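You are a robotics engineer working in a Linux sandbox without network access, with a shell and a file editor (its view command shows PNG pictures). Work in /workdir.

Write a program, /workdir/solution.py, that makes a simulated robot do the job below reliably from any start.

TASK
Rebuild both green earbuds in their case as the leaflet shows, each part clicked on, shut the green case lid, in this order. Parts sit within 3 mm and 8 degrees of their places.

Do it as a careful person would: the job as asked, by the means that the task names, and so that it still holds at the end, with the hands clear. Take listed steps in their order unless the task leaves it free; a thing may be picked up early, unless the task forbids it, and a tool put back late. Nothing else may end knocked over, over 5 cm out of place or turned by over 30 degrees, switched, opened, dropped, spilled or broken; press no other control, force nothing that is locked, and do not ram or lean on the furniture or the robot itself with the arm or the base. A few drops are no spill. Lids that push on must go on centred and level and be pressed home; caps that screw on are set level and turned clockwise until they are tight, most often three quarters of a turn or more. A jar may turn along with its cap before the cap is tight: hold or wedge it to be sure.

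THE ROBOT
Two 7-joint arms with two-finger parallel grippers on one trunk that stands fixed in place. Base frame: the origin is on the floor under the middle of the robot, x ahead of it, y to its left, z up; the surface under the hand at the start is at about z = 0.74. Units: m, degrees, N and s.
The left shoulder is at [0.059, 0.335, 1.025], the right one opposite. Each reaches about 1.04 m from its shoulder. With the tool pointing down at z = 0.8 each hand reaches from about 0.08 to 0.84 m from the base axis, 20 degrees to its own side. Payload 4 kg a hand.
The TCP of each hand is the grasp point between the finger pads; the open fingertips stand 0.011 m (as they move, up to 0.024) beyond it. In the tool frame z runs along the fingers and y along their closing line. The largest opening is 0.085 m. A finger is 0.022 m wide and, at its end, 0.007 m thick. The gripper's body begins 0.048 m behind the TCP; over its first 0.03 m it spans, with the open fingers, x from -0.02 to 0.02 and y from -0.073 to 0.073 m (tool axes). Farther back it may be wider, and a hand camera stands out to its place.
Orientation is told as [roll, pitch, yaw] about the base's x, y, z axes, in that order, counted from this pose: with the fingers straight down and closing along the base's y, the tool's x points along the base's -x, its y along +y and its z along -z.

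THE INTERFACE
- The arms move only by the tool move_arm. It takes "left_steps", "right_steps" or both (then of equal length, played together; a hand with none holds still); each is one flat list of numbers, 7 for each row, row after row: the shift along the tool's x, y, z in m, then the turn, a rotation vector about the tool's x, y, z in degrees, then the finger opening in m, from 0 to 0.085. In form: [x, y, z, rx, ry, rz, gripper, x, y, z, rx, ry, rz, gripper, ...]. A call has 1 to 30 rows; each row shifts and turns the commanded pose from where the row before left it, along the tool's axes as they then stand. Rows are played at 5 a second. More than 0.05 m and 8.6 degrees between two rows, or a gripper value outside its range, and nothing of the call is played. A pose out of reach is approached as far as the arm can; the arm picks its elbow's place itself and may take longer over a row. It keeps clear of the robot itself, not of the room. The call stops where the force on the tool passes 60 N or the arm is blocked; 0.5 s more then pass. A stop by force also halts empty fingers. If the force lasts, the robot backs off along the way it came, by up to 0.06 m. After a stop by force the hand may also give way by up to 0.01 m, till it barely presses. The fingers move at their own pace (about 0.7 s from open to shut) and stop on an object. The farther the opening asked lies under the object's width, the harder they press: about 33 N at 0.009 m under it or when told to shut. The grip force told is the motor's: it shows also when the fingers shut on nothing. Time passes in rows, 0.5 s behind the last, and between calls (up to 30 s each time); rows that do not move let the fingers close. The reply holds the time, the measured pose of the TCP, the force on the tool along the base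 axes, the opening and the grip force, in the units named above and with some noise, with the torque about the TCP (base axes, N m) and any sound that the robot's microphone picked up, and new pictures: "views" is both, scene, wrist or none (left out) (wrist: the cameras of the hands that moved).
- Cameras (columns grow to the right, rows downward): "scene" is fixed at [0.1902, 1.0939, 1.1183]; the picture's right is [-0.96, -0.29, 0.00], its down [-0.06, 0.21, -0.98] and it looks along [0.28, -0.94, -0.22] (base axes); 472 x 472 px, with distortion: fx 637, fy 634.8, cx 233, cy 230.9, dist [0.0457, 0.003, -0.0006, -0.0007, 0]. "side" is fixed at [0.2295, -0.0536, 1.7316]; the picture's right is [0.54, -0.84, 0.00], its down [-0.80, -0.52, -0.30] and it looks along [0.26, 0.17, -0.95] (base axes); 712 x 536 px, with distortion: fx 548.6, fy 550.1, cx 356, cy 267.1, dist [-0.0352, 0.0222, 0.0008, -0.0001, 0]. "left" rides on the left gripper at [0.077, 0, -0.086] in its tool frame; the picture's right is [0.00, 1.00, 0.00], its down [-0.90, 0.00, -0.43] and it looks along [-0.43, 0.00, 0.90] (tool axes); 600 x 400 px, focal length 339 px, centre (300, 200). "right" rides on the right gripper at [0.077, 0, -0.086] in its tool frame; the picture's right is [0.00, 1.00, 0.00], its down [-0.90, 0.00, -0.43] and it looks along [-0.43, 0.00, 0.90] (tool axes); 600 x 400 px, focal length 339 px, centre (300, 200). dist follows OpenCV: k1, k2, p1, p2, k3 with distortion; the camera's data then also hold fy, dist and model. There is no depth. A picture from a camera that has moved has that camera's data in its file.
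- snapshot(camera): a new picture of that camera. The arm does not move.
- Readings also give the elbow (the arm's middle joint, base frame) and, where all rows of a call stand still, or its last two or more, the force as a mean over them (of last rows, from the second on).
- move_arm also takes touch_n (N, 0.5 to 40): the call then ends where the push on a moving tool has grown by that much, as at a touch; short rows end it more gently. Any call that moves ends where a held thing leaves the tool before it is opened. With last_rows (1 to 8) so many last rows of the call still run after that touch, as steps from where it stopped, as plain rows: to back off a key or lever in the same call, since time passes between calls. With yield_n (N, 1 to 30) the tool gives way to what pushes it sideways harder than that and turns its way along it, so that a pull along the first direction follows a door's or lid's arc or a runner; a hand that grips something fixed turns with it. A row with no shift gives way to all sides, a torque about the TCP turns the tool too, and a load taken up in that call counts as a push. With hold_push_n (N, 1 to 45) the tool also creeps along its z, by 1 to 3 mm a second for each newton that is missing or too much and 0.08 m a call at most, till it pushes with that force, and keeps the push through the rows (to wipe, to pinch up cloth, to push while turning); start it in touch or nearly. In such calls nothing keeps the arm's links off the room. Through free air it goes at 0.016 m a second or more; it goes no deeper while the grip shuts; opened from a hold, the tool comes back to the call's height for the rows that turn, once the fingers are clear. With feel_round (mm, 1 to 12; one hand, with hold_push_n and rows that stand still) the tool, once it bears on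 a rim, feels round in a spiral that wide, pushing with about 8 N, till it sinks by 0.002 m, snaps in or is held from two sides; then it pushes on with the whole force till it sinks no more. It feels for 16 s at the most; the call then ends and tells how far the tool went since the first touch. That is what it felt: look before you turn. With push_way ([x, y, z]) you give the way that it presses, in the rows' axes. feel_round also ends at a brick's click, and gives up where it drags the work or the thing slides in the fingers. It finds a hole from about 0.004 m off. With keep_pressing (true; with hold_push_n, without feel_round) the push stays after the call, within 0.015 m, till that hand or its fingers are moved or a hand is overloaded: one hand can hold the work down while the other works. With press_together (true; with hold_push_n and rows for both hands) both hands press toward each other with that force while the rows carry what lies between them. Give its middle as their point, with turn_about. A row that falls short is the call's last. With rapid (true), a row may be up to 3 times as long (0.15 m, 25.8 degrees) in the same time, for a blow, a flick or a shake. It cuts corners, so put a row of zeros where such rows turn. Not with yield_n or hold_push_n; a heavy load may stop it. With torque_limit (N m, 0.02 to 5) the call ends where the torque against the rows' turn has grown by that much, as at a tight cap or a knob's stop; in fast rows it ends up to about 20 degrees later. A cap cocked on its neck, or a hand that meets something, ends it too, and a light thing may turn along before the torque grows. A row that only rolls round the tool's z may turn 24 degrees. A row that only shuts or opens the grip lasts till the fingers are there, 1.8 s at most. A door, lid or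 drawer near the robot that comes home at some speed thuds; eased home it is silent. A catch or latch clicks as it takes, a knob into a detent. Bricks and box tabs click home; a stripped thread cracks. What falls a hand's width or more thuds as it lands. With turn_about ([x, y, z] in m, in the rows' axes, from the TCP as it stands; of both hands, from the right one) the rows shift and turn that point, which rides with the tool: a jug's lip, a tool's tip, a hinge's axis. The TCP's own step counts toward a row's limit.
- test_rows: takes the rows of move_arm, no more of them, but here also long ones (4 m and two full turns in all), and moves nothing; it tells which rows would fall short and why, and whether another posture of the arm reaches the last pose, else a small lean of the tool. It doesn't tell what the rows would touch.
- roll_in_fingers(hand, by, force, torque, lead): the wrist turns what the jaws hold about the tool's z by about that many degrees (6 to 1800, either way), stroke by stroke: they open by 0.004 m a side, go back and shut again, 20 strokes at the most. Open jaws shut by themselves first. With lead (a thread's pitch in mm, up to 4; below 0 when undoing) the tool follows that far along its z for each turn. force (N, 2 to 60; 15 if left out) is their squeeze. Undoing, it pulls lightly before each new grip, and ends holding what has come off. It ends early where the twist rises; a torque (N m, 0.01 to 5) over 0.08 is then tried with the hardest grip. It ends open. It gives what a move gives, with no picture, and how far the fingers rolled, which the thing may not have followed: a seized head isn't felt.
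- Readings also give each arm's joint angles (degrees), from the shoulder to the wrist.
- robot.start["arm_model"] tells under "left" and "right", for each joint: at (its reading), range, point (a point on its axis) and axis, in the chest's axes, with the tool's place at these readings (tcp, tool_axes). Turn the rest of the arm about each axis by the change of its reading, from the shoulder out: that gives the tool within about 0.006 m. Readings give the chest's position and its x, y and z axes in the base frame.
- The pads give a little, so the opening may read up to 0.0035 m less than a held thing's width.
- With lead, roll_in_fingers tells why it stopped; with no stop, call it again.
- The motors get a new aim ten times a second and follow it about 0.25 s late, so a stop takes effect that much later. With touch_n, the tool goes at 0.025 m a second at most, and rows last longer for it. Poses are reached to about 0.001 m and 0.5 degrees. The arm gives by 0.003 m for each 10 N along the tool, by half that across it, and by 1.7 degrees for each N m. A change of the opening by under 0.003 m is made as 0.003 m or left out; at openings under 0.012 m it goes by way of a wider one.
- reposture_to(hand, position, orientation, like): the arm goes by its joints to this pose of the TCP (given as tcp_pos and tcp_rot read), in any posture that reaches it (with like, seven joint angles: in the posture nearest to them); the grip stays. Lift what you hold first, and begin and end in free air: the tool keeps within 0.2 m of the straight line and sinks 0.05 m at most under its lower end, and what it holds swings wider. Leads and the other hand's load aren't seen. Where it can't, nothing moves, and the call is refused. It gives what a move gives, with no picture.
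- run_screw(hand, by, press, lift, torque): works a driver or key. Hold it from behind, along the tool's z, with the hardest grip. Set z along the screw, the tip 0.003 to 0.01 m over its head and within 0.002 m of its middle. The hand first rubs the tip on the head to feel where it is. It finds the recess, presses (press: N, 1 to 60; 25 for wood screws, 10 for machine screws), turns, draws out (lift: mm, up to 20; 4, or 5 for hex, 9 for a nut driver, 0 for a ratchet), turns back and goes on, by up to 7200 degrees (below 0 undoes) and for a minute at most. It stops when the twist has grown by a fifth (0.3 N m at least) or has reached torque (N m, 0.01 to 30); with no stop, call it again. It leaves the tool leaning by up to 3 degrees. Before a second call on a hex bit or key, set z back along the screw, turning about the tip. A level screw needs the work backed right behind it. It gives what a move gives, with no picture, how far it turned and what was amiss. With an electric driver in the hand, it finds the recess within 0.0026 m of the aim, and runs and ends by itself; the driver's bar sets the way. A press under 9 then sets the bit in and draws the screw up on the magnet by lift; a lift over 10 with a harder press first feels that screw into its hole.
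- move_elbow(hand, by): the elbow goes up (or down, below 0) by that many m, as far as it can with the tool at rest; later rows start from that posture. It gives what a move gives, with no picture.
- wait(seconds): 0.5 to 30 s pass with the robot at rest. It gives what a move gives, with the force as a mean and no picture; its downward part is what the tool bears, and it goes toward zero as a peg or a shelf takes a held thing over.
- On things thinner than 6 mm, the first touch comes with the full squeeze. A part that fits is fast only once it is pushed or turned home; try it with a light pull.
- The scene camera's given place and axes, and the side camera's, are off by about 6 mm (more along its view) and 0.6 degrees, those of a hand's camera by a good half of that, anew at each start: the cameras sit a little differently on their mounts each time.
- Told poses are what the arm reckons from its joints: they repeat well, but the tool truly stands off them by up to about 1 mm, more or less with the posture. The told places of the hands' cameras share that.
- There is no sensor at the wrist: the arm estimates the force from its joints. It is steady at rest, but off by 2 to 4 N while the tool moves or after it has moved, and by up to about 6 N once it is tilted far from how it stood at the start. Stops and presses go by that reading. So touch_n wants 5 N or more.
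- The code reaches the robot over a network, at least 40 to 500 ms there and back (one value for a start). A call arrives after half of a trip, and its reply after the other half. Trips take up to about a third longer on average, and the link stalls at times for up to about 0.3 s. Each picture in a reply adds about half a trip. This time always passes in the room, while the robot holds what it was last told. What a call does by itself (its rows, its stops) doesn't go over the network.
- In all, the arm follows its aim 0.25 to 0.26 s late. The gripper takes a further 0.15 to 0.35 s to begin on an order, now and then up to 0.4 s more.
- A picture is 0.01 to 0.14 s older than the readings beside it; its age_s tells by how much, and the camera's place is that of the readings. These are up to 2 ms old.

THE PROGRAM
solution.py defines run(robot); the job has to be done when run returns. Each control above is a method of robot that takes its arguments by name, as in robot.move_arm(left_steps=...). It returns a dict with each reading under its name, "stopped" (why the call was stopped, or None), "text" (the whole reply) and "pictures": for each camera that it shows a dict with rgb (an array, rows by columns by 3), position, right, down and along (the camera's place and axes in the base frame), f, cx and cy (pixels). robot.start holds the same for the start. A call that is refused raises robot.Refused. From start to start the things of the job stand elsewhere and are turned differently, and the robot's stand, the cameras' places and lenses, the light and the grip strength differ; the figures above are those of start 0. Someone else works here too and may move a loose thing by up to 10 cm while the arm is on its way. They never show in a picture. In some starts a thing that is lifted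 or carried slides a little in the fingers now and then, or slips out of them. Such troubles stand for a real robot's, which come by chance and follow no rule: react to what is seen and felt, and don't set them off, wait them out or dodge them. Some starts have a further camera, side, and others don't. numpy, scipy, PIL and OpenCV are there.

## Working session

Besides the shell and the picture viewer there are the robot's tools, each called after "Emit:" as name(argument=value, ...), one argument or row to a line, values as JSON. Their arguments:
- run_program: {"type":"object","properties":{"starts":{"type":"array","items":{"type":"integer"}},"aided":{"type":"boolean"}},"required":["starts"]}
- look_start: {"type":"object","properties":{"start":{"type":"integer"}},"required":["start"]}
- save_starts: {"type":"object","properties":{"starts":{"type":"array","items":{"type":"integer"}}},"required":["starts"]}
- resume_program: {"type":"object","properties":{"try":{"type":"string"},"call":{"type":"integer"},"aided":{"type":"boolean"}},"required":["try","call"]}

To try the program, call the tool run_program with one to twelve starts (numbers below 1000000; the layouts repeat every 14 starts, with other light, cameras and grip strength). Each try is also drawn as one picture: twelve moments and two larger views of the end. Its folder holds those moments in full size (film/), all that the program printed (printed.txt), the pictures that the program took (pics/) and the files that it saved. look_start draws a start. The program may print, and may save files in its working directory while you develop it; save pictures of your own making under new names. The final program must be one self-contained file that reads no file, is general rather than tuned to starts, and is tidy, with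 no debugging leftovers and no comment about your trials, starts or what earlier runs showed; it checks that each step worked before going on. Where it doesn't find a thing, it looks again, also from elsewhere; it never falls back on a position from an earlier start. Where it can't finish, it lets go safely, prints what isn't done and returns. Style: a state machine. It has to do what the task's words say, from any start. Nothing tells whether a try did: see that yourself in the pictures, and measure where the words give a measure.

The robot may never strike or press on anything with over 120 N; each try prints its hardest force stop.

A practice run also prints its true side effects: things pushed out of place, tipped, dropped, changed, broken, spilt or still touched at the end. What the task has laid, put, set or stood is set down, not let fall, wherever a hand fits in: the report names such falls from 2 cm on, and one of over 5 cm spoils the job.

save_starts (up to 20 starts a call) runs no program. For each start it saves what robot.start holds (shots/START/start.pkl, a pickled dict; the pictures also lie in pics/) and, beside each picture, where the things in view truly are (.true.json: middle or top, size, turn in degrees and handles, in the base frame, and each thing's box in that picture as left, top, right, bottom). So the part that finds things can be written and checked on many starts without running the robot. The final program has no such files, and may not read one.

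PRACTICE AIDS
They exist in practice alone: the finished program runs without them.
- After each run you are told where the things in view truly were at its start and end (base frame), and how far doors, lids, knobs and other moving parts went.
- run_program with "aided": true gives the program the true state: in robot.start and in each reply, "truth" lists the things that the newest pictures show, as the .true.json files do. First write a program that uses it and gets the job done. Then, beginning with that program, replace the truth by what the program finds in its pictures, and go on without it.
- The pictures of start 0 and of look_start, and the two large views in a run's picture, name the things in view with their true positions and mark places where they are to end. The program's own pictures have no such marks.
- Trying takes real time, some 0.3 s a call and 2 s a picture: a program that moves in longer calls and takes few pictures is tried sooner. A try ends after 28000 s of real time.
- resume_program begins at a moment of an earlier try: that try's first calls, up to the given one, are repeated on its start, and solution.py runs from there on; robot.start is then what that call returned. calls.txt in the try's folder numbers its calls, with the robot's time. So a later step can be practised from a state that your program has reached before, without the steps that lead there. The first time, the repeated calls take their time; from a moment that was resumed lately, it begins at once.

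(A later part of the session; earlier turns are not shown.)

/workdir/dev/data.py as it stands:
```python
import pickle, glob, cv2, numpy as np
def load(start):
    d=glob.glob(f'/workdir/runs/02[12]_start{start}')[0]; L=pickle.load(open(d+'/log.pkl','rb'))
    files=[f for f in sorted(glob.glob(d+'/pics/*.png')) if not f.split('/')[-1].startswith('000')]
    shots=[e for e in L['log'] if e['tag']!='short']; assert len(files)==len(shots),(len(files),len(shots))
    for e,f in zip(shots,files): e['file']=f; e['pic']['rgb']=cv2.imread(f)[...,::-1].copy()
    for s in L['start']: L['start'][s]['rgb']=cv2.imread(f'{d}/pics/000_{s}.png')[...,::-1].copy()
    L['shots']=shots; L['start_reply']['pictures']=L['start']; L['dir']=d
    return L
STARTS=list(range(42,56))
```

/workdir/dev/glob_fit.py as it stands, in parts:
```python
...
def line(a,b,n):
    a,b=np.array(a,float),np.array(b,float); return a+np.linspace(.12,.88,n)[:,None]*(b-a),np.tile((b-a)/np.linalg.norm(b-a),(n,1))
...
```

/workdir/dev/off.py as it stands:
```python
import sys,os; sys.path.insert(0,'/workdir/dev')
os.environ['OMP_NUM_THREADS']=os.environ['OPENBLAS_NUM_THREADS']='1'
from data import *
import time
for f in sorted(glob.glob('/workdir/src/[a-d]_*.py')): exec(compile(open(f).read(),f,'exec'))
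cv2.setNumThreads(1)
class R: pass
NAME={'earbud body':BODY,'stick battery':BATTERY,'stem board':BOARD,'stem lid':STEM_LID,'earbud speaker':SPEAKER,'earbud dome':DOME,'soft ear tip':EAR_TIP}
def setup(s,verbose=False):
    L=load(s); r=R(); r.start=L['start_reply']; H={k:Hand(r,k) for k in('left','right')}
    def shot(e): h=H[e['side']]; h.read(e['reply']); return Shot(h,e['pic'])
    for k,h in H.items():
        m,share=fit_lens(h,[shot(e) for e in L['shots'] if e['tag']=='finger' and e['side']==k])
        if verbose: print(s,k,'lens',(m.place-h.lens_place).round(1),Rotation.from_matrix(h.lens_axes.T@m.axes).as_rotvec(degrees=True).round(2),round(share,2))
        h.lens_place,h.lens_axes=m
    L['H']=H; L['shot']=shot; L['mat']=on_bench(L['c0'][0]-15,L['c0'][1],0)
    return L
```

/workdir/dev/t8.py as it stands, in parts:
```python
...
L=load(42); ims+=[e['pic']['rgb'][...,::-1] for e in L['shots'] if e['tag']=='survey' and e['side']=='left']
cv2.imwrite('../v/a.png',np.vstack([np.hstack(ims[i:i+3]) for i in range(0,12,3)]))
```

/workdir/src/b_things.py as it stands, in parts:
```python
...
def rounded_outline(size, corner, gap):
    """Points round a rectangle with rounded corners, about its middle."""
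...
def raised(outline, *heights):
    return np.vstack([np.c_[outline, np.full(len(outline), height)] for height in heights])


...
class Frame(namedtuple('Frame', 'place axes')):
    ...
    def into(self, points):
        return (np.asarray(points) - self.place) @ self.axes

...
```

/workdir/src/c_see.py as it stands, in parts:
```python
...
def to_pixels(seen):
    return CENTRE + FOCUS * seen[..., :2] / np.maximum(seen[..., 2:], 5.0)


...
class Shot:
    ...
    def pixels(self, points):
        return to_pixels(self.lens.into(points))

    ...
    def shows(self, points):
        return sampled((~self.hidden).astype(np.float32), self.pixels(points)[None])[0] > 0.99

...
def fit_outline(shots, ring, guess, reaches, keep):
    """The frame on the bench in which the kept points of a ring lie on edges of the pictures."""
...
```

View /workdir/v/a.png

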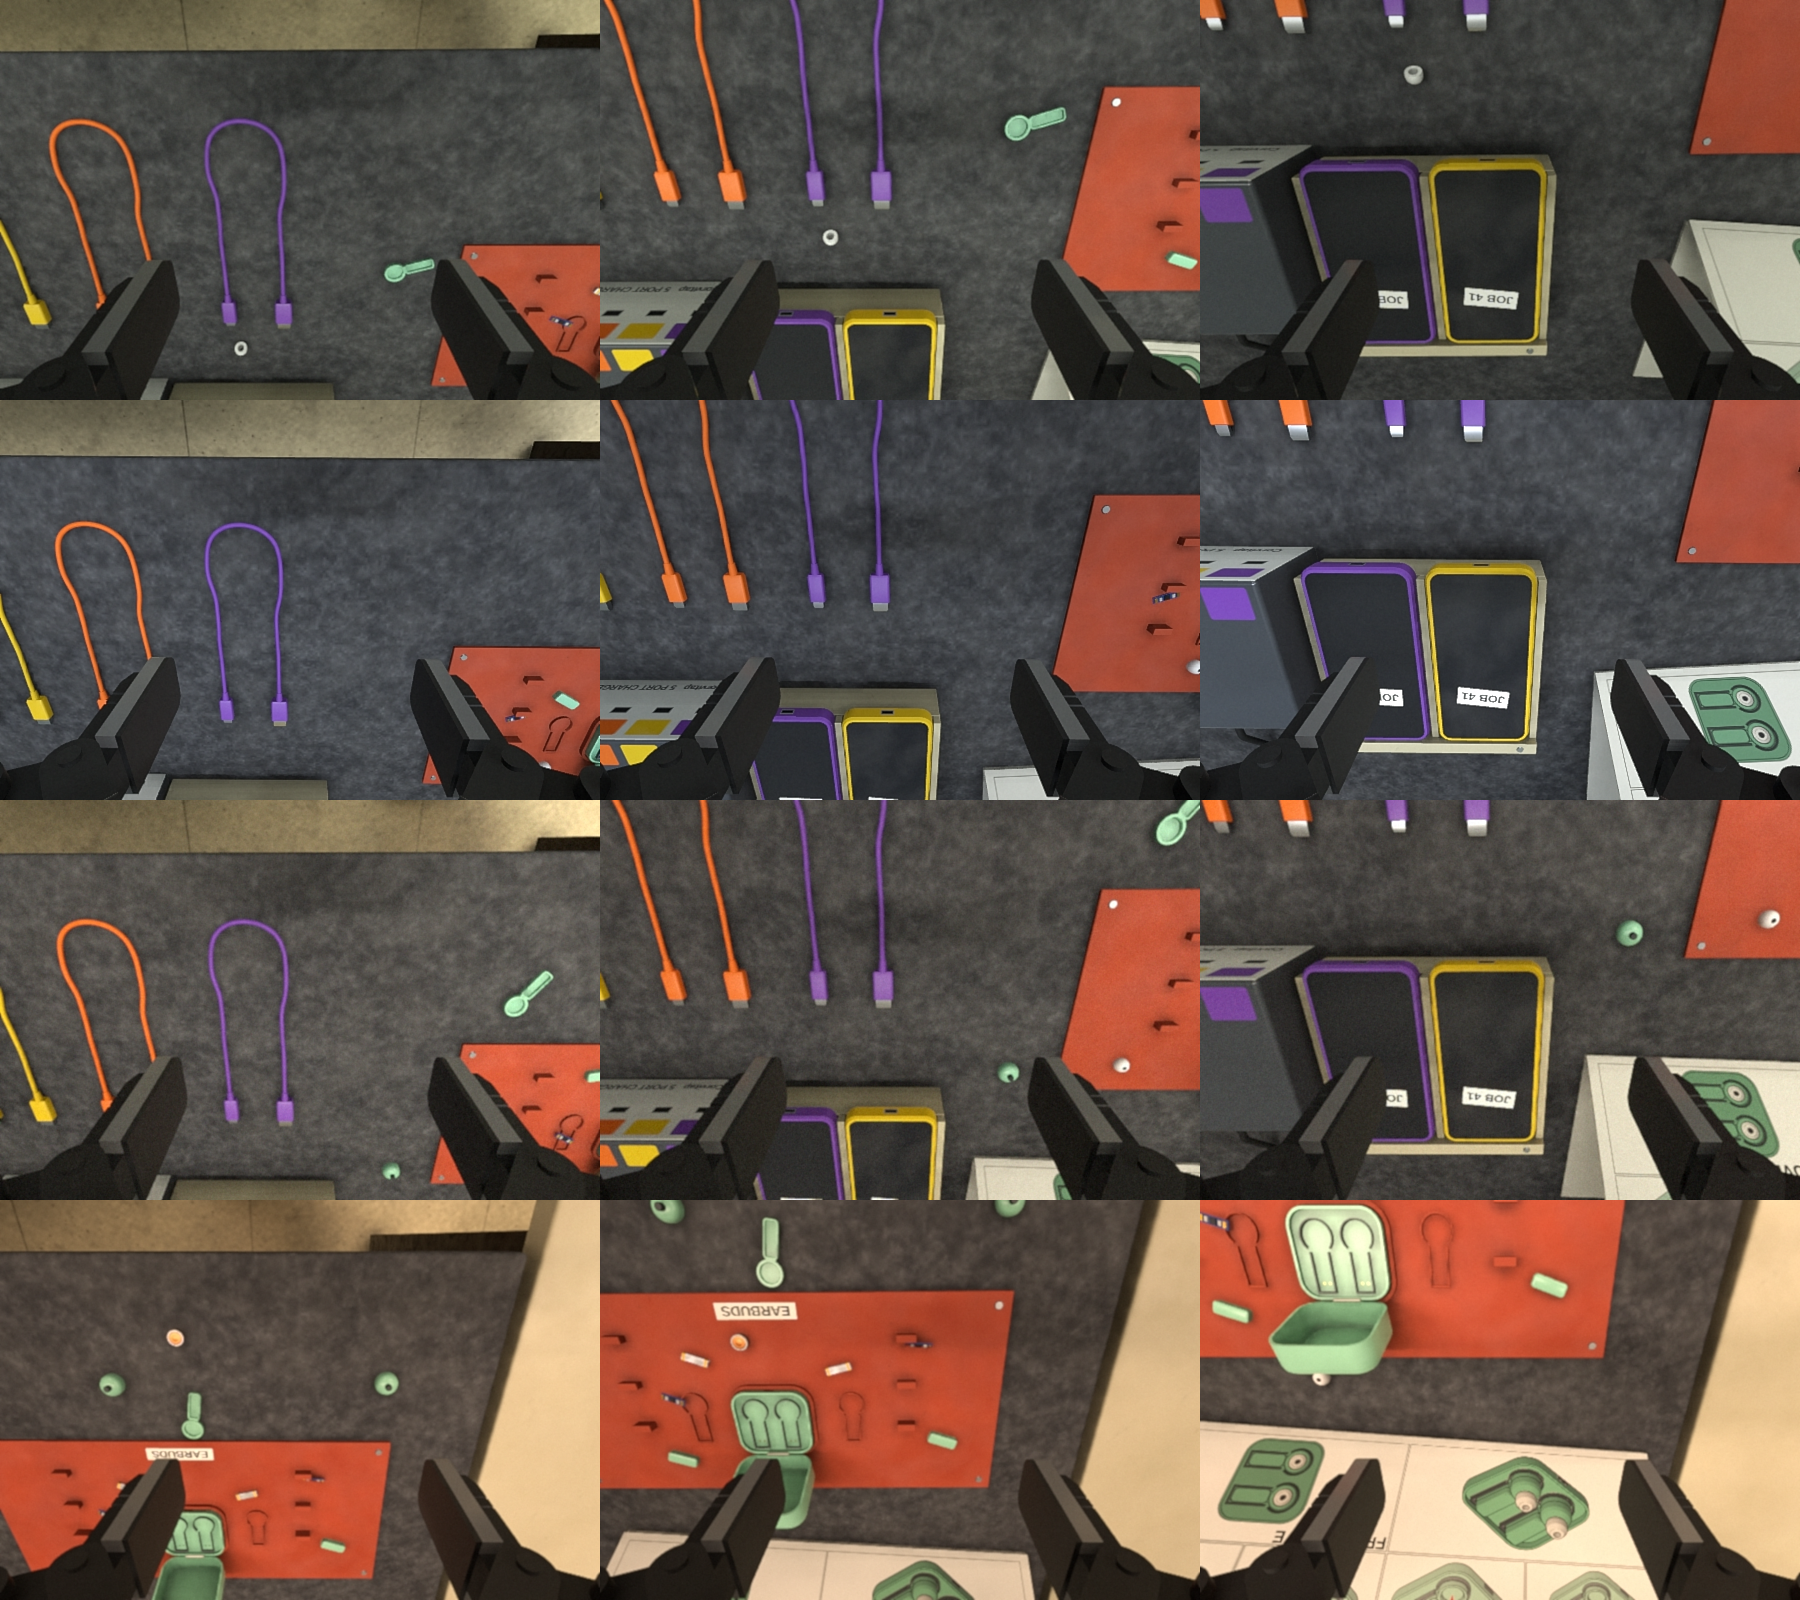

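```bash
cd /workdir/dev; cat > t9.py <<'E'
from off import *
# ortho views of the fixtures from close looks, to measure them
acc={}
for s in (46,51,43,54,48):
    L=setup(s); c0=L['c0']; mats={}
    for k in('left','right'):
        S=lambda tag:[L['shot'](e) for e in L['shots'] if e['tag']==tag and e['side']==k]
        ring=raised(rounded_outline(MAT_SIZE,1.0,6.0),4.0); mats[k]=fit_outline(S('over')+S('survey')[:3],ring,L['mat'],(4,2,2),np.ones(len(ring),bool))[0]
    for e in L['shots']:
        if e['tag'] not in('look','hover','case'): continue
        q=L['shot'](e); m=mats[e['side']]; cf=Frame(m.out(CASE_ON_MAT),m.axes)
        for name,ctr,z,half in (('nestL',(0,66),7,32),('nestR',(0,-66),7,32),('ped',(-34,112),11,16),('pedR',(-34,-112),11,16),('ped2',(5,112),11,16),('ped0',(-72,112),11,16),('label',(-92,0),4,40),('case',(0,0),8,48)):
            g=np.linspace(-half,half,400); P=np.dstack([*np.meshgrid(g+ctr[0],g+ctr[1]),np.full((400,400),z)]); W=cf.out(P)
            if q.shows(W[::40,::40].reshape(-1,3)).mean()<0.9: continue
            d=np.linalg.norm(cf.out([*ctr,z])-q.lens.place)+0.5*np.linalg.norm((cf.out([*ctr,z])-q.lens.place)[:2])
            acc.setdefault(name,[]).append((d,s,half,ctr,cv2.remap(q.rgb,q.pixels(W).astype('f4'),None,cv2.INTER_CUBIC)))
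ims=[]
for n,v in acc.items():
    v.sort(key=lambda a:a[0]); seen=set()
    for d,s,half,ctr,im in v:
        if s in seen or len(seen)>=2: continue
        seen.add(s); im=im.clip(0,255).astype('u1')[...,::-1].copy(); st=10 if half>20 else 5
        for t in range(-50,51,st):
            u=int(200+t*200/half); cv2.line(im,(u,0),(u,12),(255,255,255)); cv2.line(im,(0,u),(12,u),(255,255,255)); cv2.putText(im,str(t+ctr[0]),(u-8,24),0,0.35,(255,255,255)); cv2.putText(im,str(t+ctr[1]),(14,u+4),0,0.35,(255,255,255))
            for t2 in range(-50,51,st): cv2.circle(im,(u,int(200+t2*200/half)),1,(255,255,0),-1)
        cv2.putText(im,f'{n} {s}',(300,390),0,0.5,(0,255,255)); ims.append(im)
while len(ims)%4: ims.append(ims[0]*0)
cv2.imwrite('../v/a.png',np.vstack([np.hstack(ims[i:i+4]) for i in range(0,len(ims),4)]))
E
python3 t9.py
```

```text
(no output)
```

View /workdir/v/a.png

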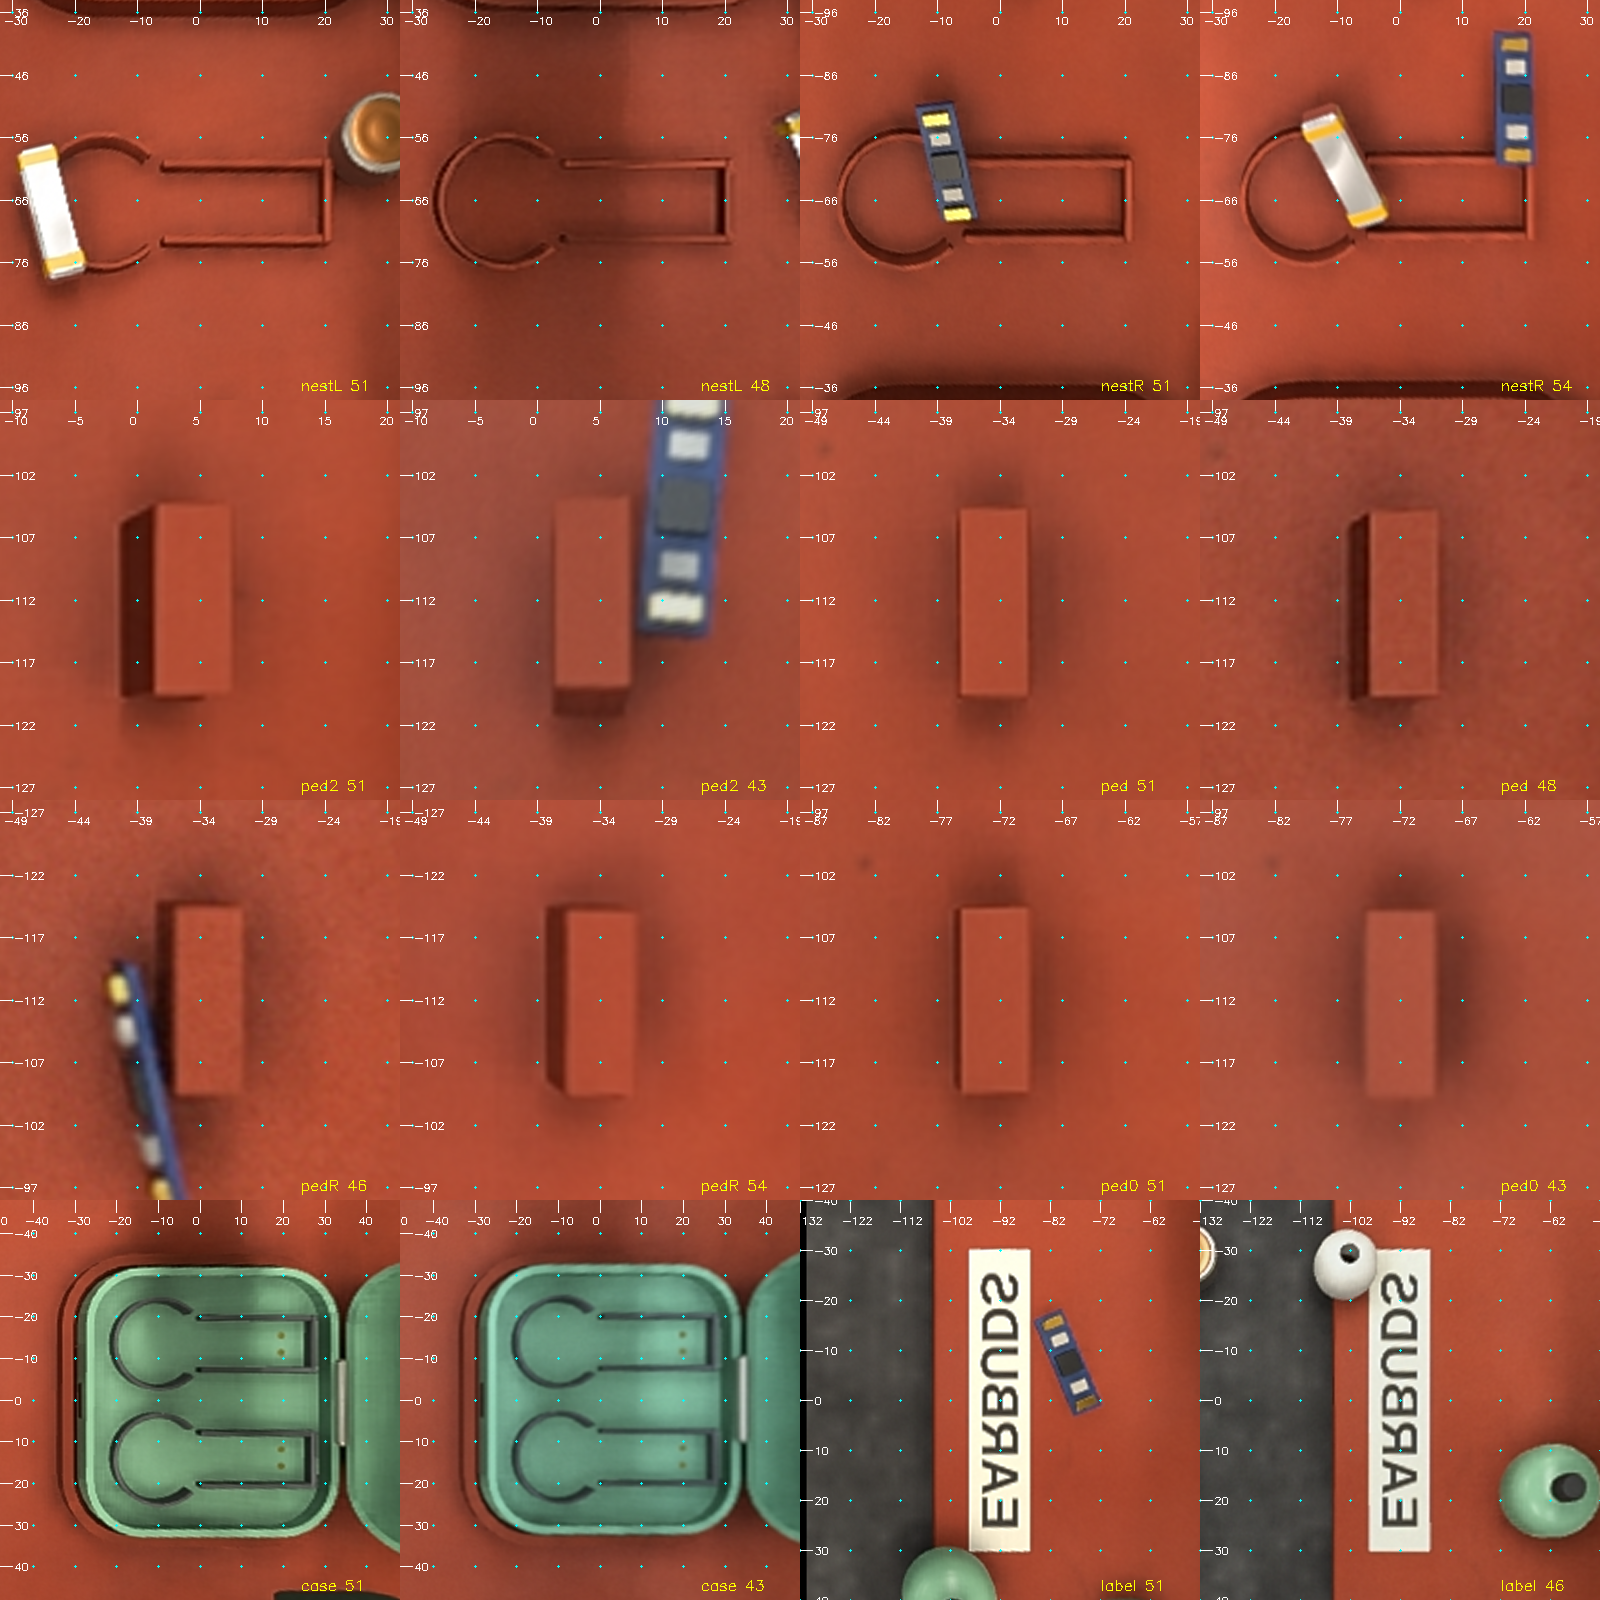

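```bash
cd /workdir/dev; cat > t10.py <<'E'
from t5 import *
ims=[]
for a in A:
    if a['kind'] is not BOARD or a['t']['tilt']<33: continue
    p=1000*np.array(a['t']['centre']); row=[];row2=[]
    for v,rgb in zip(a['views'],a['rgb']):
        u=(to_pixels(v.lens.into(p))-v.corner).astype(int); c=rgb[max(0,u[1]-24):u[1]+24,max(0,u[0]-34):u[0]+34]; c=np.pad(c,((0,48-c.shape[0]),(0,68-c.shape[1]),(0,0)))
        r,g,b=cv2.split(cv2.GaussianBlur(c.astype('f4'),(0,0),0.6)); m=(b-g*0.75)/(r+g+b+30)
        row.append(cv2.resize(c[...,::-1],None,fx=4,fy=4,interpolation=cv2.INTER_NEAREST))
        y=g-b-0.25*(r-g)
        vis=np.dstack([(y<-16)*255,(m>0.04)*255,((b+8)/(r+8)>0.55)*255]).astype('u1'); row.append(cv2.resize(vis,None,fx=4,fy=4,interpolation=cv2.INTER_NEAREST))
        if a['t']['tilt']>50: print(a['s'],[tuple(int(k) for k in x) for x in c[14:36:2,40]])
    while len(row)<6: row.append(row[0]*0)
    ims.append(np.hstack(row))
cv2.imwrite('../v/a.png',np.vstack(ims))
E
python3 t10.py
```

```text
42 [(106, 53, 40), (73, 41, 47), (69, 73, 109), (51, 60, 96), (38, 39, 60), (31, 27, 40), (29, 13, 17), (65, 26, 18), (131, 64, 48), (151, 68, 52), (156, 70, 51)]
42 [(105, 51, 38), (97, 51, 51), (73, 59, 91), (48, 60, 100), (35, 40, 56), (45, 41, 41), (38, 24, 22), (52, 29, 31), (107, 55, 51), (131, 60, 43), (135, 60, 43)]
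42 [(105, 47, 33), (85, 38, 25), (56, 22, 14), (45, 22, 25), (57, 56, 85), (86, 77, 105), (111, 57, 55), (149, 67, 50), (155, 66, 45), (164, 72, 47), (170, 75, 49)]
46 [(168, 77, 56), (164, 77, 58), (156, 72, 53), (146, 69, 49), (139, 68, 51), (115, 64, 51), (156, 139, 140), (110, 113, 133), (91, 83, 106), (80, 39, 36), (94, 43, 30)]
46 [(144, 67, 51), (145, 70, 54), (140, 66, 52), (136, 63, 49), (129, 62, 48), (106, 64, 55), (75, 67, 70), (67, 77, 103), (81, 92, 130), (74, 52, 65), (84, 39, 31)]
46 [(138, 61, 42), (137, 60, 44), (125, 57, 42), (112, 52, 37), (93, 46, 40), (38, 19, 26), (27, 21, 35), (31, 33, 45), (41, 47, 74), (88, 73, 104), (125, 60, 57)]
```

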